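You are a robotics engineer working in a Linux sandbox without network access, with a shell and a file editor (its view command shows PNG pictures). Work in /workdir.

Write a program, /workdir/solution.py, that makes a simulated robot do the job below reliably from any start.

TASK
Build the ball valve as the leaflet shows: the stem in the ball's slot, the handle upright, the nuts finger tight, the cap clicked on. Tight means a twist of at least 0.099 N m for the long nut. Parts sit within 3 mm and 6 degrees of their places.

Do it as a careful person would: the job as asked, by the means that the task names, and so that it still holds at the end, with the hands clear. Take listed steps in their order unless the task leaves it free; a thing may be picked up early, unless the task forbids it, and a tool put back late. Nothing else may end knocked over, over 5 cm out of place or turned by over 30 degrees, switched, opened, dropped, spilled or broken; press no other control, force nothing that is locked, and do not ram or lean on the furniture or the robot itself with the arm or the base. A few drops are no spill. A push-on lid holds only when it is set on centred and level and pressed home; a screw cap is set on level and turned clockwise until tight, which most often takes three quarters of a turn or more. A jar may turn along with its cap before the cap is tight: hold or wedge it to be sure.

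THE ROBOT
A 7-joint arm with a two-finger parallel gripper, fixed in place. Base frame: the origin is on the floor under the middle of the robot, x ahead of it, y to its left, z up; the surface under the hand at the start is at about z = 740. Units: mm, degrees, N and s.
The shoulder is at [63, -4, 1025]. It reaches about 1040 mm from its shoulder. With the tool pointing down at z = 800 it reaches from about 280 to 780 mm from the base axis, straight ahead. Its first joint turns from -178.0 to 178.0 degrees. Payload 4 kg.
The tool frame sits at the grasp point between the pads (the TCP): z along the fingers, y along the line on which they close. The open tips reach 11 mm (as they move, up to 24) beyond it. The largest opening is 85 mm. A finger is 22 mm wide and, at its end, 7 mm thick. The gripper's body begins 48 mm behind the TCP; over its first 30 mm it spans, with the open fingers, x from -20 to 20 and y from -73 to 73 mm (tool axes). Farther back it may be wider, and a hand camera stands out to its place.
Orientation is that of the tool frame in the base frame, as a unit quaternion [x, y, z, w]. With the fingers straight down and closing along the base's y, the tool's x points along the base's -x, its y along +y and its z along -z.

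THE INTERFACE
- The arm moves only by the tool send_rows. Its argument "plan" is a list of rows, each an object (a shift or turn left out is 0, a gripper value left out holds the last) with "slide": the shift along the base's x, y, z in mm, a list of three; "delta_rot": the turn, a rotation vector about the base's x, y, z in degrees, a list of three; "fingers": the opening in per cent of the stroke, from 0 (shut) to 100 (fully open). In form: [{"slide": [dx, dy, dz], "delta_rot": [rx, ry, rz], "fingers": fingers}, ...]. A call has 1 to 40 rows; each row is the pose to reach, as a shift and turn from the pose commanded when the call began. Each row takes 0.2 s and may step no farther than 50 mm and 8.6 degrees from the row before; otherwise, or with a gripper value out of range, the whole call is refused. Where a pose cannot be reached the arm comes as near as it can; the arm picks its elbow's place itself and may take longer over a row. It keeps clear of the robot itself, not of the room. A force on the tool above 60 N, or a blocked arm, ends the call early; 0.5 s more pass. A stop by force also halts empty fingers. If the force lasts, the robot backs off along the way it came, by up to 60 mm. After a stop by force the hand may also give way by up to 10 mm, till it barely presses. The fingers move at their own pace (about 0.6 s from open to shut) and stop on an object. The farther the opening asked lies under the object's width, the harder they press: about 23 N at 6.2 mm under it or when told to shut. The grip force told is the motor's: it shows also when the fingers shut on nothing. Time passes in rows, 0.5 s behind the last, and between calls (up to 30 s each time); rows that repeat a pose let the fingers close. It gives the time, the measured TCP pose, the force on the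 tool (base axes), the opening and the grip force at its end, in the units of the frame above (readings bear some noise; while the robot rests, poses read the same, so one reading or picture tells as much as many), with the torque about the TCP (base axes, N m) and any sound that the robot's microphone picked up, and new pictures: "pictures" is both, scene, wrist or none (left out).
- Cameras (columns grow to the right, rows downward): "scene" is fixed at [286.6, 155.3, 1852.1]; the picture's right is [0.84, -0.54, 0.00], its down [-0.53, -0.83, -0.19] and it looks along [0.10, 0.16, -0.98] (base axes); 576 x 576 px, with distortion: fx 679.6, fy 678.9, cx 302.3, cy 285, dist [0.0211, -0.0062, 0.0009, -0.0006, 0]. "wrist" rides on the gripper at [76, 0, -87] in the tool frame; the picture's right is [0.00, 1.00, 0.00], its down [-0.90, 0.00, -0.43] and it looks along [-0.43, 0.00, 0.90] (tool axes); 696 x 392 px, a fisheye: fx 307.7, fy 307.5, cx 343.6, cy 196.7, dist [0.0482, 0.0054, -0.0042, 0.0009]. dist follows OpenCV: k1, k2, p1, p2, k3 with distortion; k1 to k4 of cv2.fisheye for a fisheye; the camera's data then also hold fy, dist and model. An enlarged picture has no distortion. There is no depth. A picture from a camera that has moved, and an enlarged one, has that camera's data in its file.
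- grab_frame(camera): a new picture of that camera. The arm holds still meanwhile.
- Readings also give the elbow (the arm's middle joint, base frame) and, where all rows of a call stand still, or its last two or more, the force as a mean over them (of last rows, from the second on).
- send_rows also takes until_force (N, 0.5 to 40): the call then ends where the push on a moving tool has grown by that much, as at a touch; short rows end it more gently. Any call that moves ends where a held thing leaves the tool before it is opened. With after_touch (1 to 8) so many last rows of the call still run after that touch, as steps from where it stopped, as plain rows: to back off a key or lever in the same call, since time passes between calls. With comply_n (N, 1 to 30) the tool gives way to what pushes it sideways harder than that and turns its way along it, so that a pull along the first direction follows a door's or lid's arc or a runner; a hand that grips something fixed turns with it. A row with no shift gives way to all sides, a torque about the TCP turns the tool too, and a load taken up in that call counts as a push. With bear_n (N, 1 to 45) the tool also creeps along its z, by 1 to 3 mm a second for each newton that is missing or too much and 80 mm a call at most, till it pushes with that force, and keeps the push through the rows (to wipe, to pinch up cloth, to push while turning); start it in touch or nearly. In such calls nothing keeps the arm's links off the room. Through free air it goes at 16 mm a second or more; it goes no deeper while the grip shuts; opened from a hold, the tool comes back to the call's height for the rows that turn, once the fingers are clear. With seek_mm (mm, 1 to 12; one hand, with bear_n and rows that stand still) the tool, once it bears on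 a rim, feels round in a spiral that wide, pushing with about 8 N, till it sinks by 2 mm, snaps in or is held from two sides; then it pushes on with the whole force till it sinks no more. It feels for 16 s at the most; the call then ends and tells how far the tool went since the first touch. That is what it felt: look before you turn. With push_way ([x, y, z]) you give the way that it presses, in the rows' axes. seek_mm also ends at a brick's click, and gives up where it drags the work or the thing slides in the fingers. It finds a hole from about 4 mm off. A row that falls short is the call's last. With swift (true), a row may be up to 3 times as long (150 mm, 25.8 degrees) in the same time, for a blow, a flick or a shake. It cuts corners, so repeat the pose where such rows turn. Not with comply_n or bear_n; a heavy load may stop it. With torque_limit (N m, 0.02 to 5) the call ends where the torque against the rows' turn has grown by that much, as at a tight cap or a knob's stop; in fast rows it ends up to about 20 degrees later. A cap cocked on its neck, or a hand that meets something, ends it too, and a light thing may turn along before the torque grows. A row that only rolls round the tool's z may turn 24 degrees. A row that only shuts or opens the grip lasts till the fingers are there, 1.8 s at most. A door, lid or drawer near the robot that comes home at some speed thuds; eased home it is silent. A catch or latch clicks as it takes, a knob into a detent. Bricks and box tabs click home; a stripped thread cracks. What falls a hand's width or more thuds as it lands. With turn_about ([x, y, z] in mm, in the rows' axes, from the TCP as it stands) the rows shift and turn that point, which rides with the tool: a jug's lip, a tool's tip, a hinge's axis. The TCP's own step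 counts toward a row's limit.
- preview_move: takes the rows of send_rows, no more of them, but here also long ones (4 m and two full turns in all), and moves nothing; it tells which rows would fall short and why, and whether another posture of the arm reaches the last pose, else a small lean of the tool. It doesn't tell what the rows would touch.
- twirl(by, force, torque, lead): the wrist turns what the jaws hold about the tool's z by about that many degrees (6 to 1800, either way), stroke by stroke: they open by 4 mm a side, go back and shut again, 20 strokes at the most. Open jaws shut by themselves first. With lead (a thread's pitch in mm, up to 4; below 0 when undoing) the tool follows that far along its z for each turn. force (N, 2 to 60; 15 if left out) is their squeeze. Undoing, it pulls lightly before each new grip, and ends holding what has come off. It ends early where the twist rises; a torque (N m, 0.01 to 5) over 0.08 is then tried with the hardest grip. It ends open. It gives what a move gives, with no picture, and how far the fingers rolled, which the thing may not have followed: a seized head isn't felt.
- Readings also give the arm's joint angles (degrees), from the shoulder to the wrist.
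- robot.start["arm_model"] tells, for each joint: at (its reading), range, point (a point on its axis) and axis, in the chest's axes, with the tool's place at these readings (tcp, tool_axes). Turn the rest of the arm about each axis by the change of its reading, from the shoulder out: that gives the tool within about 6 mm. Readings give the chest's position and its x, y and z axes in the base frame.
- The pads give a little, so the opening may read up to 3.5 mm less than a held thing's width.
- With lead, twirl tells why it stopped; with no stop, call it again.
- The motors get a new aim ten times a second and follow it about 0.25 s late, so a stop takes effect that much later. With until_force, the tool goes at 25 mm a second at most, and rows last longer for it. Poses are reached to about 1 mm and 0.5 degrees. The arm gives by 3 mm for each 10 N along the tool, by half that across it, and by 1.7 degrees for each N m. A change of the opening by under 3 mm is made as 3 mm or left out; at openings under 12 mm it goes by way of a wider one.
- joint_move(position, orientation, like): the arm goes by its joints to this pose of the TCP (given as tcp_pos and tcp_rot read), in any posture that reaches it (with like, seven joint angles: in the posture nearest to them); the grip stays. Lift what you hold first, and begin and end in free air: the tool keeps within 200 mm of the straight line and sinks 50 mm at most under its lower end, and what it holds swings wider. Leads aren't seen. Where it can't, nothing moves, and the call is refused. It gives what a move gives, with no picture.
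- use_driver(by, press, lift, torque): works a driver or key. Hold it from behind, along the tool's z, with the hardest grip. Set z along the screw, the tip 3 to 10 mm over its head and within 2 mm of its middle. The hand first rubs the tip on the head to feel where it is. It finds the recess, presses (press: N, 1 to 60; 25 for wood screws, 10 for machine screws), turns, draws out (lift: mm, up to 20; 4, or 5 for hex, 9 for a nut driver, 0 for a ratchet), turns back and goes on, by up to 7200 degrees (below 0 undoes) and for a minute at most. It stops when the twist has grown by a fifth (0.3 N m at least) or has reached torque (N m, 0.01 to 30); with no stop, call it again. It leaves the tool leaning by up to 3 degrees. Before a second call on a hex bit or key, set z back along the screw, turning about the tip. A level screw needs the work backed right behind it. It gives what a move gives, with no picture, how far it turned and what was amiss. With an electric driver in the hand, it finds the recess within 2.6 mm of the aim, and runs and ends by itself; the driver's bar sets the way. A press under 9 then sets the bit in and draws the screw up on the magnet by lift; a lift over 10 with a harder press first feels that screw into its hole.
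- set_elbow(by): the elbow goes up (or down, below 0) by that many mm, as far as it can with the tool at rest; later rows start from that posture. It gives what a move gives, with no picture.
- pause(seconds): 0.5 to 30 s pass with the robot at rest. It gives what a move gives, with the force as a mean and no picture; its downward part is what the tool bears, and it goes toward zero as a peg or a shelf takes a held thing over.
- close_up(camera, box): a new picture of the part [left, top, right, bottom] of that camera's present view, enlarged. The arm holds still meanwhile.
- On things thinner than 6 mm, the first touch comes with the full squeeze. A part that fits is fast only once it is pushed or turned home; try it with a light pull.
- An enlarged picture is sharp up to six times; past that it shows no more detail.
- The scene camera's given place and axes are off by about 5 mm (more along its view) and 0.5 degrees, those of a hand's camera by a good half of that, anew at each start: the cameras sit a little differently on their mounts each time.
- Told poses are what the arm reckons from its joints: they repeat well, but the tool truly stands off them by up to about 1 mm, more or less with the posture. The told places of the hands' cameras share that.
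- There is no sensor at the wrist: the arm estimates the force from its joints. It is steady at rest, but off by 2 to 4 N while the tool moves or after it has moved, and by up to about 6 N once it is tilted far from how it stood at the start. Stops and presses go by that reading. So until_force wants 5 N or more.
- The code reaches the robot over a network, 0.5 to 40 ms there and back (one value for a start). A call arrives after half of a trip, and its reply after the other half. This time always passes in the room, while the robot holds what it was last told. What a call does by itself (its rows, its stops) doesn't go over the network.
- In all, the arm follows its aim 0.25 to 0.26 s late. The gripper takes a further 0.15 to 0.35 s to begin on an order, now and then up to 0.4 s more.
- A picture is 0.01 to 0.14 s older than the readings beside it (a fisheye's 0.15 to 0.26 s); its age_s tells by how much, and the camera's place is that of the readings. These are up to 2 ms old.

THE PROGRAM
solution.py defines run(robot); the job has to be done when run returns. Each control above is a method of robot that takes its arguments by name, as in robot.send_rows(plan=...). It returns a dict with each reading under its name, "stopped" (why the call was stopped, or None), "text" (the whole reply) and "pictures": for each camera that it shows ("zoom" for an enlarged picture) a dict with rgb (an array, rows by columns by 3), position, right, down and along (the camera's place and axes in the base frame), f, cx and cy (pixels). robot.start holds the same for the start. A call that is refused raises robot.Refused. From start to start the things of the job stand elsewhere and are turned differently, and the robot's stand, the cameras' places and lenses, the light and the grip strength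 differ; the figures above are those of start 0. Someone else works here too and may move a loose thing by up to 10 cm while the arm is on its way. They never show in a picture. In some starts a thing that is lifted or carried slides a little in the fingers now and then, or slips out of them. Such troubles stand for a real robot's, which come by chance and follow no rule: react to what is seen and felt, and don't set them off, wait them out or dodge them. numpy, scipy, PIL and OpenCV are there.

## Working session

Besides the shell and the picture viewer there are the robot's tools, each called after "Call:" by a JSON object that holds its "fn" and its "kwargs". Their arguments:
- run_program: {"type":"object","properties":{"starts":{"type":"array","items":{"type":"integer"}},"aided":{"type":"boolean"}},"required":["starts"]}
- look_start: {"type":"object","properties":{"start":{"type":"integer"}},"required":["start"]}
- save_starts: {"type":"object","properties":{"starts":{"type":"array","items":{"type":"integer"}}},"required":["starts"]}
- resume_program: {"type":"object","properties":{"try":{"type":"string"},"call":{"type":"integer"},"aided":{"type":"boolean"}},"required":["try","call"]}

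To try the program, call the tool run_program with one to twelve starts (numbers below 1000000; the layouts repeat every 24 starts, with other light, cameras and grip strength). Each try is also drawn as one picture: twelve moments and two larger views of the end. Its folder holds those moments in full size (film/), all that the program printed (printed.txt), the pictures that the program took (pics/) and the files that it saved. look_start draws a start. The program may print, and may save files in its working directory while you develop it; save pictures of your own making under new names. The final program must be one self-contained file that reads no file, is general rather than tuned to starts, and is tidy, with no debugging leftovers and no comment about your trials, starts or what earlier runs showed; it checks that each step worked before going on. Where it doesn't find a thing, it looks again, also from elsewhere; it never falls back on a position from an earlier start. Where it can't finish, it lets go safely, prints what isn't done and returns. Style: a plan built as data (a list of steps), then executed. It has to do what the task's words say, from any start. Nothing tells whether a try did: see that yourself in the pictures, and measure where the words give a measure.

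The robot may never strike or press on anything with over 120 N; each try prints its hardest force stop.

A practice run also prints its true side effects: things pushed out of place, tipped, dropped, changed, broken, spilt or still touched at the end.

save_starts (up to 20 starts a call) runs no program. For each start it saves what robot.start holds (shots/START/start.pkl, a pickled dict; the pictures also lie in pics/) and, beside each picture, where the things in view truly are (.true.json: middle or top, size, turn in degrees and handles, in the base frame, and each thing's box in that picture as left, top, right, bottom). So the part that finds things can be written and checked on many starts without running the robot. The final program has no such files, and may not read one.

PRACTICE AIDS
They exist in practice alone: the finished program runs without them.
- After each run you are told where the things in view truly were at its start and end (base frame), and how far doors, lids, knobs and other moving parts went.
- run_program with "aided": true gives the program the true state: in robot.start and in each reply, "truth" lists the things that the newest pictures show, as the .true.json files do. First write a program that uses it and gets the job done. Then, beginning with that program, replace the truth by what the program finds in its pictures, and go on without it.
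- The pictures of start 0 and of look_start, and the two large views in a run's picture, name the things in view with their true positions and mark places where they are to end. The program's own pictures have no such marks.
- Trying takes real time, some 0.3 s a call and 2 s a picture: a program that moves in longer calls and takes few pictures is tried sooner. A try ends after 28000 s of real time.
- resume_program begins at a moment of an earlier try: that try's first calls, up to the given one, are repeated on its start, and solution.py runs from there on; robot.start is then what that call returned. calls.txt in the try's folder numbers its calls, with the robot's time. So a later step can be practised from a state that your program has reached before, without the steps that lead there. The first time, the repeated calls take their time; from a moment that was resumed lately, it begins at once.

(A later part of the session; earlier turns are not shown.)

View /tmp/a.png

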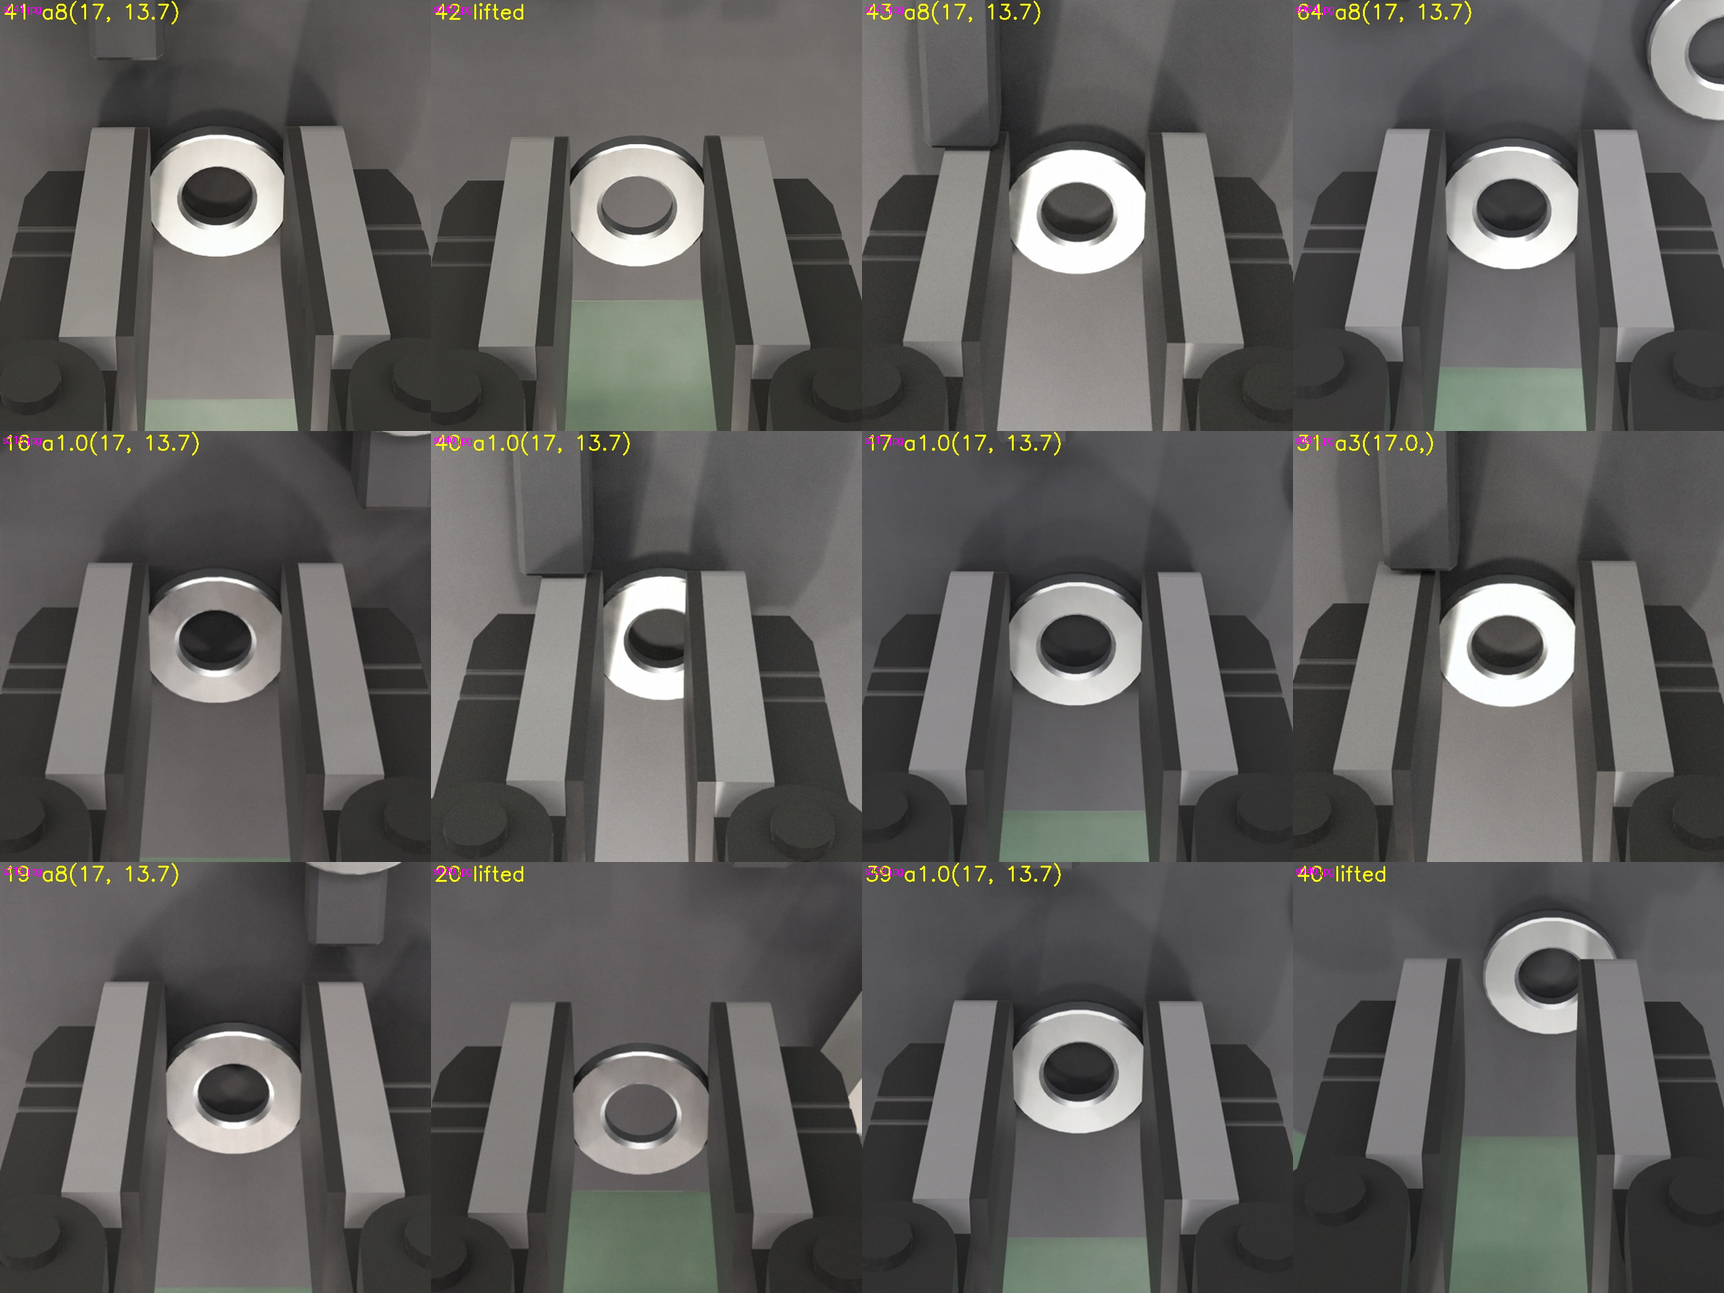

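```bash
cd /workdir; ls; wc -l dev/src/*.py; cat dev/src/a_geom.py dev/src/b_models.py
```

```text
__pycache__
dev
lg.sh
m.sh
mont.py
pics
runs
shots
solution.py
start0
  204 dev/src/a_geom.py
  114 dev/src/b_models.py
  278 dev/src/c_view.py
  205 dev/src/d_arm.py
  111 dev/src/e_world.py
  180 dev/src/f_job.py
  197 dev/src/g_build.py
  211 dev/src/h_job.py
 1500 total
from collections import Counter, namedtuple
from functools import cached_property, lru_cache
from itertools import product
from typing import NamedTuple

import cv2
import numpy as np
from scipy.optimize import least_squares
from scipy.spatial import cKDTree
from scipy.spatial.transform import Rotation

# ---------------------------------------------------------------- poses (4 x 4, mm, degrees)


def shift(x=0.0, y=0.0, z=0.0):
    T = np.eye(4)
    T[:3, 3] = x, y, z
    return T


def turn(x=0.0, y=0.0, z=0.0):
    """The pose that turns by this rotation vector."""
    T = np.eye(4)
    T[:3, :3] = cv2.Rodrigues(np.radians([float(x), y, z]))[0]
    return T


def inv(T):
    return np.linalg.inv(T)


def apply(T, points):
    return np.asarray(points, float) @ T[:3, :3].T + T[:3, 3]


def rotvec(T):
    return Rotation.from_matrix(T[:3, :3]).as_rotvec(degrees=True)


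def placed(T, position):
    """The same orientation at another position."""
    T = T.copy()
    T[:3, 3] = position
    return T


def norm(v):
    return np.linalg.norm(v, axis=-1)


def unit(v):
    return v / (norm(v)[..., None] + 1e-12)


def wrap(angle, period=360.0):
    return (angle + period / 2) % period - period / 2


def heading(v):
    return np.degrees(np.arctan2(v[1], v[0]))


def angle_between(a, b):
    return np.degrees(np.arccos(np.clip(unit(np.asarray(a, float)) @ unit(np.asarray(b, float)), -1, 1)))


def alike(A, B, mm, degrees):
    return norm((A - B)[:3, 3]) < mm and norm(rotvec(A @ inv(B))) < degrees


# ---------------------------------------------------------------- shapes


def outline(sides, half_x, half_y=None, corner=None):
    """A convex outline as its sides' directions and distances; a rounded rectangle with `corner`."""
    a = np.arange(sides) * 2 * np.pi / sides
    normals = np.stack([np.cos(a), np.sin(a)], 1)
    if half_y is None:
        return normals, np.full(sides, float(half_x))
    corner = corner or 0.0
    return normals, np.abs(normals) @ [half_x - corner, half_y - corner] + corner


ROUND = outline(36, 0)
SIGHT = np.r_[0.8, 1.5, 2.5, 4:70:3, 70:130:6, 130:500:20]     # where a line of sight is probed


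class Solid:
    """An outline swept along z and grown by the profile's (z, offset) pairs; a hole takes stuff away."""

    def __init__(self, shape, profile, at=None, hole=False):
        self.normals, self.reach = shape
        self.profile = np.array(profile, float)
        self.at = np.eye(4) if at is None else at
        self.back = inv(self.at)
        self.hole = hole

    def contains(self, points, grow):
        p = apply(self.back, points)
        z, offset = self.profile.T
        beyond, grow = (1, -grow) if self.hole else (grow, grow)
        inside = (p[:, 2] > z[0] - beyond) & (p[:, 2] < z[-1] + beyond)
        p = p[inside]
        out = np.hypot(p[:, 0], p[:, 1]) if self.normals is ROUND[0] else (self.normals @ p[:, :2].T - self.reach[:, None]).max(0)
        inside[inside] = out < np.interp(p[:, 2], z, offset) + grow
        return inside

    def edges(self, spacing):
        """Points on the facets' edges, each with its direction and the normals of its two faces."""
        n, after = self.normals, np.roll(self.normals, -1, 0)
        z, offset = self.profile.T
        corner = np.linalg.inv(np.stack([n, after], 1))
        reach = np.stack([self.reach, np.roll(self.reach, -1)], 1)
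        xy = np.einsum('kab,ikb->ika', corner, reach + offset[:, None, None])
        v = np.dstack([xy, np.broadcast_to(z[:, None], xy.shape[:2])])
        side = np.dstack([np.diff(z)[:, None, None] * n, np.repeat(-np.diff(offset)[:, None], len(n), 1)])
        side = unit(side) * (-1 if self.hole else 1)
        cap = np.tile([0.0, 0.0, 1.0], (1, len(n), 1))
        faces = np.concatenate([-cap, side, cap])
        rings = np.roll(v, 1, 1), v, faces[:-1], faces[1:]
        ribs = v[:-1], v[1:], side, np.roll(side, -1, 1)
        a, b, n1, n2 = (np.concatenate([r.reshape(-1, 3), m.reshape(-1, 3)]) for r, m in zip(rings, ribs))
        count = np.maximum(np.round(norm(b - a) / spacing), norm(b - a) > 0.2 * spacing).astype(int)
        k = np.repeat(np.arange(len(a)), count)
        share = (np.arange(len(k)) - np.repeat(np.cumsum(count) - count, count) + 0.5) / count[k]
        R = self.at[:3, :3].T
        return apply(self.at, a[k] + (b - a)[k] * share[:, None]), unit(b - a)[k] @ R, n1[k] @ R, n2[k] @ R


def slab(shape, z0, z1, grow=0.0, bevel=0.0, at=None, hole=False):
    """A straight solid whose two rims are bevelled."""
    rim = grow + (bevel if hole else -bevel)
    profile = [(z0, rim), (z0 + bevel, grow), (z1 - bevel, grow), (z1, rim)] if bevel else [(z0, grow), (z1, grow)]
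    return Solid(shape, profile, at, hole)


def box(x0, x1, y0, y1, z0, z1, bevel=0.0, hole=False):
    return slab(outline(4, (x1 - x0) / 2, (y1 - y0) / 2), z0, z1, 0, bevel, shift((x0 + x1) / 2, (y0 + y1) / 2), hole)


class Model:
    """A thing's shape, with the edges that a camera may see of it."""

    def __init__(self, solids, spacing=1.0):
        self.solids = solids
        parts = [s.edges(spacing) for s in solids]
        stuff = np.concatenate([p[0] for p, s in zip(parts, solids) if not s.hole])
        self.low, self.high = stuff.min(0) - 0.5, stuff.max(0) + 0.5
        keep = np.concatenate([~self.contains(p[0], -0.25) & self.contains(p[0], 0.25) for p in parts])
        self.points, self.tangents, self.n1, self.n2 = (np.concatenate(c)[keep] for c in zip(*parts))
        self.crease = (self.n1 * self.n2).sum(1) < 0.88
        self.middle = (self.low + self.high) / 2
        self.radius = norm(self.points - self.middle).max()

    @cached_property
    def core(self):
        """Points spread through the thing's stuff."""
        points = np.random.default_rng(0).uniform(self.low, self.high, (20000, 3))
        return points[self.contains(points, -0.3)][:1500]

    def contains(self, points, grow=0.0):
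        near = ((points > self.low - grow) & (points < self.high + grow)).all(-1)
        points = points[near]
        inside = np.zeros(len(points), bool)
        for s in self.solids if len(points) else ():
            inside = inside & ~s.contains(points, grow) if s.hole else inside | s.contains(points, grow)
        near[near] = inside
        return near

    def blocks(self, points, eye, grow):
        """Which of these points the thing hides from the eye; both are in the thing's frame."""
        sight = unit(eye - points)
        along = ((self.middle - points) * sight).sum(1)
        near = np.flatnonzero(norm(points - self.middle + sight * np.maximum(along, 0)[:, None]) < self.radius + 1)
        steps = SIGHT[SIGHT < min(along.max(initial=0) + self.radius, norm(eye - points).min(initial=1e3) - 15)]
        hidden = np.zeros(len(points), bool)
        if len(near):
            hidden[near] = self.contains(points[near, None] + sight[near, None] * steps[:, None], grow).any(1)
        return hidden

    def visible(self, T, eye, screens=()):
        """Indices and weights of the edge points that the eye sees."""
        own = apply(inv(T), eye)
        a, b = (((own - self.points) * n).sum(1) > 0 for n in (self.n1, self.n2))
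        k = np.flatnonzero((a != b) | (a & b & self.crease))
        k = k[~self.blocks(self.points[k], own, -0.2)]
        k = k[~screened(apply(T, self.points[k]), eye, screens)]
        return k, np.where(a[k] != b[k], 1.0, 0.5)


def touching(model, T, other, pose, margin):
    """Whether two shapes come within the margin of each other."""
    if norm(apply(T, model.middle) - apply(pose, other.middle)) > model.radius + other.radius + margin:
        return False
    relative = inv(pose) @ T
    return other.contains(apply(relative, model.points), margin).any() or model.contains(apply(inv(relative), other.points), margin).any()


def screened(points, eye, screens):
    """Which points lie behind one of the screens, each a model and its pose."""
    hidden = np.zeros(len(points), bool)
    for model, pose in screens:
        hidden[~hidden] = model.blocks(apply(inv(pose), points[~hidden]), apply(inv(pose), eye), 0.3)
    return hidden


# ---------------------------------------------------------------- the things (z along each part's axis)

STUDS = [(-29.0, 29.0), (29.0, 29.0), (-29.0, -29.0), (29.0, -29.0)]
FRONTWARD = turn(x=90)     # lays a part's z toward the front of the fixture, and its y upright
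FIXTURE = Model([
    slab(outline(16, 76, 58, 6.4), 0, 9.6, 0, 0.6),
    slab(outline(16, 40, 40, 12), 28.9, 37.8, 0, 0.8),
    *[Solid(ROUND, [(37, 3.74), (92, 3.74), (92.2, 3.95), (108.7, 3.95), (111, 2.95)], shift(x, y)) for x, y in STUDS],
    *[slab(ROUND, 9, 10.5, 7.24, at=shift(x, y)) for x in (-65.1, 65.1) for y in (-47.1, 47.1)],
    *[box(x - 18, x + 18, -16, 16, 9, 28.1) for x in (-34, 34)],
    Solid(ROUND, [(37, 24.6), (42.9, 24.6), (43.9, 23.6)]),
    Solid(ROUND, [(20, 12.33), (39.84, 12.33), (39.85, 21.25), (42.9, 21.25), (43.9, 22.25)], hole=True),
], 2.0)
SEAL = Model([slab(ROUND, -1.35, 1.35, 29.45), slab(ROUND, -1.35, 1.35, 24.93, hole=True)], 2.0)
SEAT = Model([slab(ROUND, -5.45, 5.45, 20.9, 0.5),
              Solid(ROUND, [(-5.45, 12.35), (1.5, 12.35), (1.51, 13.5), (5.45, 17.9)], hole=True)], 1.5)
SEAT.crease &= abs(norm(SEAT.points[:, :2]) - 15.7) > 3     # the white cup's own edges hardly show
LATITUDES = np.linspace(-1, 1, 13) * np.arcsin(15.8 / 20.7)
BALL = Model([Solid(ROUND, 20.7 * np.stack([np.sin(LATITUDES), np.cos(LATITUDES)], 1)),
              slab(ROUND, -15.8, 15.8, 12.4, hole=True), box(-4, 4, -25, -16.6, -16, 16, hole=True)], 1.5)
BODY = Model([
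    slab(ROUND, -21.8, 21.8, 29.8),
    *[slab(ROUND, 14, 23.8, 8.2, 0.5, shift(x, y)) for x, y in STUDS],
    *[slab(outline(4, 5.6, 8.2), 14, 23.8, 0, 0.5, turn(z=45 + 90 * k) @ shift(35.4)) for k in range(4)],
    slab(ROUND, 20, 46, 12.45, 0.7, FRONTWARD),
    slab(ROUND, -21.8, 21.8, 24.9, 1, hole=True),
    slab(ROUND, 20, 46, 6.4, 0.8, FRONTWARD, hole=True),
    *[slab(ROUND, 14, 23.8, 4.55, 0.5, shift(x, y), hole=True) for x, y in STUDS],
], 1.5)
END = Model([
    slab(ROUND, -14.7, -8, 24.6), slab(outline(16, 40, 40, 12), -8.5, 0.4, 0, 0.8), slab(ROUND, -1, 14.7, 18.9, 0.8),
    slab(ROUND, -14.7, 14.7, 13.85, 0.6, hole=True),
    *[slab(ROUND, -8.5, 0.4, 4.4, 0.5, shift(x, y), hole=True) for x, y in STUDS],
], 1.5)
STEM = Model([
    Solid(outline(4, 3.4, 4.65), [(-28.1, -1.2), (-26.6, 0), (-22.3, 0)]),
    Solid(ROUND, [(-22.3, 5.3), (-21.6, 6.02), (11.2, 6.02)]),
    Solid(outline(4, 4.28), [(11.2, 0), (18.35, 0), (19.65, -1)]),
    Solid(ROUND, [(19.65, 2.9), (27.3, 2.9), (28.1, 2.1)]),
], 0.7)
RING = Model([slab(ROUND, -5.07, 5.07, 11, 0.5), slab(ROUND, -5.07, 5.07, 6.37, 0.8, hole=True)], 0.8)
HANDLE = Model([slab(outline(8, 9.2, 34.65, 1.5), -4.1, 4.1, 0, 0.8), slab(outline(4, 4.54), -4.1, 4.1, 0, 1, hole=True)])
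CAP = Model([Solid(outline(6, 8), [(-7.45, -0.6), (-6.85, 0), (1.15, 0), (1.85, -0.7), (2.55, 0), (6.65, 0), (7.45, -0.8)], turn(z=30)),
             Solid(ROUND, [(-7.45, 4.05), (-6.65, 3.25), (1.5, 3.25)], hole=True)], 0.7)
WASHER = Model([slab(ROUND, -1, 1, 8.7, 0.3), slab(ROUND, -1, 1, 4.35, 0.5, hole=True)], 0.7)
NUT = Model([slab(outline(6, 6.5), -12, 12, 0, 0.7, turn(z=30)), slab(ROUND, -12, 12, 4.4, 0.9, hole=True)], 0.7)
WASHER_RIBS = (160, 210, 260, 310)
TRAYS = [Model([slab(outline(16, a, b, 5), 0, 6, at=shift(x, y)), *[box(u - c, u + c, v - d, v + d, 5, top) for u, v, c, d, top in ribs]], 3.0)
         for x, y, a, b, ribs in [      # in the fixture's frame: middle, half sizes, and the same with the top for each rib
             (-215, 60, 77.5, 37.5, [(u, 60, 2.8, 34, 14) for u in (-269, -241, -189, -161)]),
             (235, 40, 105, 52, [(u, 64.5, 4, 18.5, 14) for u in WASHER_RIBS]),
             (235, -100, 105, 42, [(148.5, -100, 1.5, 14, 9), (165.5, -100, 1.5, 14, 9), (198.3, -100, 1.5, 8, 9),
                                   (219.7, -100, 1.5, 8, 9), (261, -100, 13, 8.7, 29)])]]
LEAFLET = Model([slab((unit(np.array([(265.0, 53.0), (-265.0, 140.0), (0.0, -1.0)])), np.array([189.3, 0.0, 0.0])),
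                      -210, 210, at=turn(z=90) @ turn(x=90))], 10.0)      # from the middle of its foot


# A way to pinch a part: along the x of `frame`, where it is `width` wide, with the fingertips `sink` under that frame.
# The fingers aim deeper by `dip`, so that they bear on the ground; a `shaky` hold is only good for a short way.
Hold = namedtuple('Hold', 'frame width sink cost dip shaky', defaults=[0.0, 0.7, False])


class Kind:
    """A sort of part. `lies` are the ways it may rest, the first `usual` of them as it is laid out; `fold` turns about its
    axis look alike, and so do its ends if it is `two_way`; `mixups` are poses that a first look may not tell from the
    true one; `least` is the merit that a close look must reach; a `thin` part jumps out of a hard grip."""

    def __init__(self, name, model, paint, lies, holds=(), fold=1, two_way=False, usual=1, mixups=(), least=0.4, yaw_step=10.0, thin=False):
        self.name, self.model, self.paint, self.holds = name, model, paint, holds
        self.fold, self.mixups, self.least, self.yaw_step, self.thin = fold, mixups, least, yaw_step, thin
        self.twins = [turn(z=360 * k / fold) @ turn(y=flip) for flip in (0, 180)[:1 + two_way] for k in range(fold)]
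        self.rests = [shift(z=-apply(R, model.points)[:, 2].min()) @ R for R in lies]
        self.usual = self.rests[:usual]

    def yaws(self, rest):
        """The headings that tell apart the ways to lie in this rest."""
        alike = [rotvec(rest @ S @ inv(rest)) for S in self.twins]
        return np.arange(0, min([360] + [abs(r[2]) for r in alike if norm(r[:2]) < 1 < abs(r[2])]) - 1, self.yaw_step)

    def nearest(self, T, goal):
        """Of the poses that look like T, the one that is turned least from the goal."""
        return max((T @ S for S in self.twins), key=lambda U: (U[:3, :3] * goal[:3, :3]).sum())

    def upward(self, T, rest):
        """Where the side of a part at T points that is on top in this rest."""
        return max(((T @ S)[:3, :3] @ rest[2, :3] for S in self.twins), key=lambda axis: axis[2])


UPRIGHT, UPTURNED = np.eye(4), turn(x=180)
ANY = 36
BASE = Kind('fixture', FIXTURE, 'blue', [UPRIGHT], fold=2)
KINDS = {kind.name: kind for kind in [      # in the order of the search: what is found hides what only looks like a later kind
    Kind('body', BODY, 'steel', [UPRIGHT, UPTURNED],
         [Hold(shift(), 59.6, 2), Hold(shift(z=14), 59.6, 6, 2), Hold(shift(0, -8.1, 8) @ turn(z=90), 75.8, 6, 3)], least=0.35),
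    Kind('end', END, 'steel', [UPRIGHT, UPTURNED], [Hold(shift(z=7.5) @ turn(z=a), 37.8, 5.2, a / 30) for a in (0, 15, 75)], 4),
    Kind('seat', SEAT, 'steel', [UPRIGHT, UPTURNED], [Hold(shift(), 41.8, 0)], ANY, usual=2, mixups=[UPTURNED]),
    Kind('seal', SEAL, 'teal', [UPRIGHT], [Hold(shift(25.9), 7, 3), Hold(shift(25.9), 7, 1.35, 2, 3)], ANY, True, thin=True),
    Kind('ball', BALL, 'steel', [UPRIGHT], [Hold(turn(z=a), 41.4, 6, abs(a) / 30) for a in range(-75, 91, 15)],
         two_way=True, least=0.17, yaw_step=360),
    Kind('stem', STEM, 'steel', [FRONTWARD], [Hold(shift(z=15) @ turn(z=a), 12, 2.5, 0, 2) for a in range(-80, 91, 10)]
         + [Hold(turn(y=90), 56.2, 4, 2)], 2, mixups=[turn(z=a) for a in range(30, 180, 30)]),
    Kind('handle', HANDLE, 'red', [FRONTWARD, UPRIGHT, turn(y=90)],
         [Hold(shift(z=7.5), 18.4, 6.7), Hold(shift(), 18.4, 3.7, 1), Hold(turn(z=90), 69.3, 6, 2)], 2, True),
    Kind('ring', RING, 'brass', [FRONTWARD, UPRIGHT], [Hold(shift(z=7), 22, 7.5), Hold(shift(), 22, 4.6, 1)], ANY, True),
    Kind('washer', WASHER, 'steel', [UPRIGHT],
         [Hold(shift(y=y), 17.4, sink, y / 4 + 3 - sink / 2) for y in (0, 4) for sink in (5, 3.5)]
         + [Hold(shift(y=y), 17.4, 1.1, y / 4, 5, True) for y in (0, 4, 7)], ANY, True, thin=True),
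    Kind('nut', NUT, 'steel', [FRONTWARD, UPRIGHT],
         [Hold(turn(z=90), 13, -2), Hold(shift(z=5), 15, 5.5, 1), Hold(turn(y=90), 24, 4, 3), Hold(turn(y=90), 24, -2.2, 4)], 6, True),
    Kind('cap', CAP, 'black', [FRONTWARD, UPRIGHT, UPTURNED],
         [Hold(shift(z=5), 18.5, 6), Hold(turn(z=90), 16, 5, 1), Hold(turn(y=90), 14.9, 5, 3)], 6, mixups=[UPTURNED], least=0.3),
]}
```

```bash
cd /workdir; cat dev/src/c_view.py
```

```text
# ---------------------------------------------------------------- pictures


# Each paint's tint (red against green, blue against green, lightness; all as logarithms) and its scatter.
PAINTS = {
    'table': ((-0.20, -0.17, 4.75), (0.04, 0.035, 0.40)),
    'tray': ((0.00, 0.03, 4.52), (0.03, 0.03, 0.15)),
    'steel': ((-0.01, -0.05, 5.00), (0.08, 0.06, 0.50)),
    'black': ((0.02, 0.01, 3.80), (0.04, 0.04, 0.30)),
    'teal': ((-0.46, -0.14, 4.85), (0.10, 0.06, 0.40)),
    'brass': ((0.20, -0.70, 4.70), (0.12, 0.22, 0.50)),
    'red': ((0.95, -0.08, 4.60), (0.28, 0.12, 0.50)),
    'blue': ((-0.23, 0.25, 4.55), (0.10, 0.11, 0.40)),
}


def tint(rgb):
    c = np.log(rgb + 4)
    return np.stack([c[..., 0] - c[..., 1], c[..., 2] - c[..., 1], c.mean(-1)], -1)


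class View:
    """A picture with its camera; `mount` corrects the camera's told pose, and `hand` is the gripper's shape and pose."""

    def __init__(self, picture, mount=np.eye(4), hand=()):
        self.data, self.hand = picture, list(hand)
        self.rgb = picture['rgb'].astype(np.float32)
        told = np.eye(4)
        told[:3] = np.stack([picture[k] for k in ('right', 'down', 'along', 'position')], 1)
        told[:3, :3] = Rotation.from_matrix(told[:3, :3]).as_matrix()
        self.told = told
        self.pose = told @ mount

    @property
    def eye(self):
        return self.pose[:3, 3]

    def project(self, points, pose=None):
        p, d = apply(inv(self.pose if pose is None else pose), points), self.data
        x, y, z = p[..., 0], p[..., 1], p[..., 2]
        if d.get('model') == 'fisheye':
            r = np.hypot(x, y) + 1e-9
            t = np.arctan2(r, z)
            scale = t * np.polyval([*d['dist'][::-1], 1], t * t) / r
            u, v = x * scale, y * scale
        else:
            u, v = x / np.maximum(z, 1), y / np.maximum(z, 1)
            if 'dist' in d:
                k1, k2, p1, p2, k3 = d['dist']
                r2 = np.minimum(u * u + v * v, 1)
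                scale = 1 + r2 * (k1 + r2 * (k2 + r2 * k3))
                u, v = (u * scale + 2 * p1 * u * v + p2 * (r2 + 2 * u * u),
                        v * scale + 2 * p2 * u * v + p1 * (r2 + 2 * v * v))
        return np.stack([d['cx'] + d['f'] * u, d['cy'] + d.get('fy', d['f']) * v], -1)

    def shows(self, uv, margin=3):
        h, w = self.rgb.shape[:2]
        return (uv[..., 0] > margin) & (uv[..., 0] < w - 1 - margin) & (uv[..., 1] > margin) & (uv[..., 1] < h - 1 - margin)

    def scale(self, point):
        """Pixels per mm at this point."""
        return self.data['f'] / max(apply(inv(self.pose), point)[2], 1)

    @cached_property
    def tone(self):
        """The picture, smoothed, with its dark tones spread."""
        return cv2.GaussianBlur(np.sqrt(self.rgb + 10) * 20, (0, 0), 1.0)

    @cached_property
    def cast(self):
        """How the picture's colours are off, going by the table and the trays in it."""
        t = tint(cv2.resize(self.rgb, (100, 100), interpolation=cv2.INTER_AREA)).reshape(-1, 3)
        off = np.concatenate([t - PAINTS['table'][0], (t - PAINTS['tray'][0])[::3]])
        cast = np.zeros(3)
        for width in (0.1, 0.08, 0.06, 0.05, 0.04, 0.03):
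            weight = np.exp(-0.5 * (((off - cast) / [width, width, 4 * width]) ** 2).sum(1))
            cast = weight @ off / (weight.sum() + 1)
        return cast

    def paint(self, name, rgb):
        """How likely these colours of the picture are this paint and no other."""
        t = tint(rgb) - self.cast
        odds = {k: np.exp(-0.5 * (((t - mean) / scatter) ** 2).sum(-1)) / np.prod(scatter) for k, (mean, scatter) in PAINTS.items()}
        return (odds[name] / (sum(odds.values()) + 1)).astype(np.float32)

    def coat(self, kind, T, screens=()):
        """What share of the thing is in sight, and how far that share has the thing's paint."""
        points = apply(T, kind.model.core[:300])
        uv = self.project(points)
        uv = uv[self.shows(uv) & ~screened(points, self.eye, [*screens, *self.hand])]
        return len(uv) / len(points), self.paint(kind.paint, sample(self.rgb, uv)).mean() if len(uv) else 0.0

    def plan(self, middle, half, scale):
        """The picture as from straight above: `half` mm round `middle` and at its height, `scale` pixels to a mm."""
        n = int(half * scale)
        steps = np.arange(-n, n + 1) / scale
        uv = self.project(middle + np.dstack([*np.meshgrid(steps, -steps), np.zeros((len(steps),) * 2)]))
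        smooth = cv2.GaussianBlur(self.rgb, (0, 0), max(0.4 * self.scale(middle) / scale, 0.3))
        x, y, z = (self.eye - middle) * scale
        plan = View({'rgb': sample(smooth, uv), 'position': self.eye, 'right': (1, 0, 0), 'down': (0, -1, 0), 'along': (0, 0, -1),
                     'f': z, 'cx': n + x, 'cy': n - y})
        return plan, self.shows(uv)

    def trace(self, model, T, screens=()):
        """The model's visible edge points, their places and normals in the picture, and their weights."""
        k, weight = model.visible(T, self.eye, screens)
        points = model.points[k]
        uv = self.project(apply(T, points))
        along = self.project(apply(T, points + 0.1 * model.tangents[k])) - uv
        weight = weight * np.minimum(norm(along) / (0.1 * self.scale(T[:3, 3])), 1)
        seen = self.shows(uv)
        return points[seen], uv[seen], unit(along[seen])[:, ::-1] * [1, -1], weight[seen]

    def nearest_edge(self, uv, normal, reach):
        """How far along each normal the best edge lies (pixels), and how distinct it is (0 to 1)."""
        n = int(np.ceil(reach)) + 2
        steps = np.arange(-n, n + 1.0)
        line = uv[:, None] + normal[:, None] * steps[:, None]
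        side = normal[:, None, ::-1] * [1.5, -1.5]
        left, middle, right = (sample(self.tone, line + k * side) for k in (-1, 0, 1))
        across = norm(np.gradient(left + middle + right, axis=1)) / 3
        power = np.maximum(across - norm(left - right) / 3, 0)
        peak = np.zeros_like(power, bool)
        peak[:, 1:-1] = (across[:, 1:-1] >= across[:, :-2]) & (across[:, 1:-1] > across[:, 2:])
        merit = peak * power / (power + 8) * np.exp(-(steps / reach) ** 2)
        best = np.clip(merit.argmax(1), 1, 2 * n - 1)
        rows = np.arange(len(uv))
        a, b, c = (across[rows, best + k] for k in (-1, 0, 1))
        fine = np.clip(0.5 * (a - c) / np.minimum(a - 2 * b + c, -1e-6), -0.5, 0.5)
        found = power[rows, best] * peak[rows, best]
        return steps[best] + fine, found ** 2 / (found ** 2 + 9)


def sample(image, uv):
    flat = uv.reshape(-1, uv.shape[-2], 2).astype(np.float32)
    out = cv2.remap(image, flat, None, cv2.INTER_LINEAR, borderMode=cv2.BORDER_REPLICATE)
    return out.reshape(uv.shape[:-1] + image.shape[2:])


def grain(rgb):
    """The edges' doubled direction at each pixel, longer where they are more distinct."""
    gx, gy = (cv2.Sobel(np.sqrt(rgb + 10) * 20, cv2.CV_32F, a, 1 - a, scale=0.125) for a in (1, 0))
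    xx, yy, xy = (gx * gx).sum(2), (gy * gy).sum(2), (gx * gy).sum(2)
    return cv2.GaussianBlur(np.dstack([xx - yy, 2 * xy]) / (xx + yy + 60)[..., None], (0, 0), 0.8)


def stencil(plan, model, T, size):
    """What the model looks like in a plan view: its edges' doubled direction, and its silhouette against its surround."""
    _, uv, normal, weight = plan.trace(model, T)
    corner = len(plan.rgb) // 2 - size
    out = np.zeros((2 * size + 1, 2 * size + 1, 3), np.float32)
    u, v = np.clip(np.round(uv).astype(int) - corner, 0, 2 * size).T
    nx, ny = normal.T
    np.add.at(out, (v, u), np.stack([nx * nx - ny * ny, 2 * nx * ny, 0 * nx], 1) * weight[:, None] / (weight.sum() + 1e-6))
    u, v = np.clip(np.round(plan.project(apply(T, model.core))).astype(int) - corner, 0, 2 * size).T
    inside = np.zeros(out.shape[:2], np.uint8)
    inside[v, u] = 1
    inside = cv2.morphologyEx(inside, cv2.MORPH_CLOSE, np.ones((3, 3)))
    around = cv2.dilate(inside, np.ones((7, 7))) - cv2.dilate(inside, np.ones((3, 3)))
    out[..., 2] = 0.5 * (inside / inside.sum() - around / around.sum())
    return out


def search(kind, view, middle, half, rests):
    """The likeliest poses of a thing that rests within `half` mm of `middle`, a point on the ground."""
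    scale = min(24 / kind.model.radius, 1.6)
    found = []
    for rest in rests:
        centre = middle + rest[:3, 3]
        level = apply(placed(rest, centre), kind.model.points[kind.model.visible(placed(rest, centre), view.eye)[0]])[:, 2].mean()
        stretch = (view.eye[2] - level) / (view.eye[2] - centre[2])
        size = int(kind.model.radius * scale * norm(view.eye - centre) / (view.eye[2] - centre[2])) + 5
        origin = view.eye + (centre - view.eye) * stretch
        plan, shown = view.plan(origin, half + size / scale, scale)
        field = np.dstack([grain(plan.rgb), view.paint(kind.paint, plan.rgb)]) * shown[..., None]
        poses = [placed(turn(z=yaw) @ rest, centre) for yaw in kind.yaws(rest)]
        scores = np.stack([cv2.matchTemplate(field, stencil(plan, kind.model, T, size), cv2.TM_CCORR) for T in poses])
        best = scores.max(0)
        for v, u in np.argwhere((best >= cv2.dilate(best, np.ones((9, 9)))) & (best > 0.25)):
            away = (np.array([u, v]) - len(best) // 2) * [1, -1] / scale / stretch
            found.append((best[v, u], shift(*away) @ poses[scores[:, v, u].argmax()]))
    return sorted(found, key=lambda f: -f[0])[:40]


def fit(model, T, views, spread, reaches=(1.6, 0.9, 0.5), screens=(), axes=np.eye(4)):
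    """Pull the model's edges onto the pictures' edges. `spread` is how unsure the pose is in its three
    shifts and three turns, along `axes`. Returns the pose and the share of edges that agree with it."""
    start, x = T, np.zeros(6)
    spread = np.maximum(np.array(spread, float), 1e-4)

    def moved(x):
        step = axes[:3, :3] @ x[:3], axes[:3, :3] @ x[3:]
        return placed(turn(*step[1]) @ start, start[:3, 3] + step[0])

    agree = 0.0
    for reach in reaches:
        traces = [(view, view.trace(model, moved(x), [*screens, *view.hand])) for view in views]
        traces = [(view, t) for view, t in traces if len(t[0]) > 8]
        if not traces:
            return T, 0.0
        for _ in range(3):
            T = moved(x)
            nudged = [moved(x + 0.01 * e) for e in np.eye(6)]
            rows, gaps, weights, shares, fine = [], [], [], [], []
            for view, (points, _, normal, weight) in traces:
                scale = view.scale(T[:3, 3])
                uv = view.project(apply(T, points))
                gap, distinct = view.nearest_edge(uv, normal, max(reach * scale, 2))
                rows.append(np.stack([((view.project(apply(N, points)) - uv) * normal).sum(1) for N in nudged], 1) * 100 / scale)
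                gaps.append(gap / scale)
                weights.append(weight * distinct)
                shares.append(weight)
                fine.append(np.full(len(gap), max(0.4, 1.2 / scale)))
            J, gap, weight, share, fine = (np.concatenate(c) for c in (rows, gaps, weights, shares, fine))
            step = np.zeros(6)
            for _ in range(4):
                w = weight / (1 + ((gap - J @ step) / (0.4 * reach)) ** 2) * 600 / share.sum()
                step = np.linalg.solve(J.T @ (J * w[:, None]) + np.diag(spread ** -2), J.T @ (w * gap) - x / spread ** 2)
            x = x + step
            agree = (weight * np.exp(-((gap - J @ step) / fine) ** 2)).sum() / share.sum()
    return moved(x), agree


def merit(kind, T, views, agree, screens):
    """How well a fitted pose bears out: by its edges, by its paint, and by how much of it is in sight."""
    seen, paint = np.array([view.coat(kind, T, screens) for view in views]).T
    return agree * np.sqrt((seen * paint).sum() / (seen.sum() + 1e-6)) * min(1, seen.max() / 0.6)


def slot_in(view, T):
    """The ball's pose, turned to the darkest upright stripe on its near side; and how much darker than both flanks that is."""
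    x, z = (a.ravel() for a in np.meshgrid([-1, 0, 1], np.linspace(-6, 9, 12)))
    stripes = [np.stack([u, -np.sqrt(20.7 ** 2 - u ** 2 - z ** 2), z], 1) for u in (3 * x, x - 5.5, x + 5.5)]
    ahead = heading(apply(inv(T), view.eye)) + 90
    poses = [T @ turn(z=ahead + yaw) for yaw in np.arange(-56, 57.0)]
    light = np.log(view.rgb.mean(2) + 4)
    slot, left, right = (sample(light, view.project(np.stack([apply(U, stripe) for U in poses]))).mean(1) for stripe in stripes)
    best = (np.minimum(left, right) - slot).argmax()
    T, _ = fit(BALL, poses[best], [view], (0.5, 0.5, 0.01, 0.01, 0.01, 4), (0.9, 0.5))
    return T, min(left[best], right[best]) - slot[best]


def calibrate(views, fixture):
    """The hand camera's true mount and the fixture's pose, from pictures of the fixture; and how well they fit."""
    marks = np.array([(x, y, z) for x, y in STUDS for z in (38, 110)] + [(x, y, 10) for x in (-76, 76) for y in (-58, 58)])
    fits = [fit(FIXTURE, fixture, [view], (8, 8, 6, 0.5, 0.5, 3), (9, 6, 3.5, 2, 1, 0.5)) for view in views]
    seen = [view.project(apply(T, marks)) for view, (T, _) in zip(views, fits)]
    spreads = np.array([(2, 2, 3, 0.3, 0.3, 0.3), (20, 20, 10, 0.1, 0.1, 5)] + [(0.3, 0.3, 0.3, 0.04, 0.04, 0.04)] * len(views))

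    def poses(x):
        return [shift(*p[:3]) @ turn(*p[3:]) for p in x.reshape(-1, 6)]

    def misfit(x):
        mount, moved, *wobbles = poses(x)
        gaps = [view.project(apply(fixture @ moved, marks), view.told @ mount @ wobble) - uv for view, wobble, uv in zip(views, wobbles, seen)]
        return np.concatenate([x / spreads.ravel(), np.ravel(gaps) / 0.4])

    mount, moved, *_ = poses(least_squares(misfit, np.zeros(spreads.size)).x)
    return mount, fixture @ moved, min(agree for _, agree in fits)


def find_leaflet(views, fixture):
    """The leaflet's pose, from the patch behind the fixture where no picture shows bare table."""
    tables = [cv2.GaussianBlur(view.paint('table', view.rgb), (0, 0), 4) for view in views]

    def bare(poses, inset):
        edge = [(x, inset, 0) for x in np.linspace(-190, 190, 30)] + [(s * (210 - inset), y, 0) for s in (-1, 1) for y in range(25, 130, 8)]
        points = np.stack([apply(T, edge) for T in poses])
        places = [view.project(points) for view in views]
        return np.max([sample(table, uv) * view.shows(uv) for table, view, uv in zip(tables, views, places)], 0).mean(1)

    best, steps = fixture @ shift(0, 170), np.linspace(-1, 1, 17)
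    for span, turned, inset in ((240, 20, 22), (40, 6, 7), (10, 2, 4)):
        poses = [best @ shift(span * a, span * b / 2) @ turn(z=turned * c) for a in steps for b in steps for c in steps[::2]]
        best = poses[(bare(poses, -inset) - 2 * bare(poses, inset)).argmax()]
    return best
```

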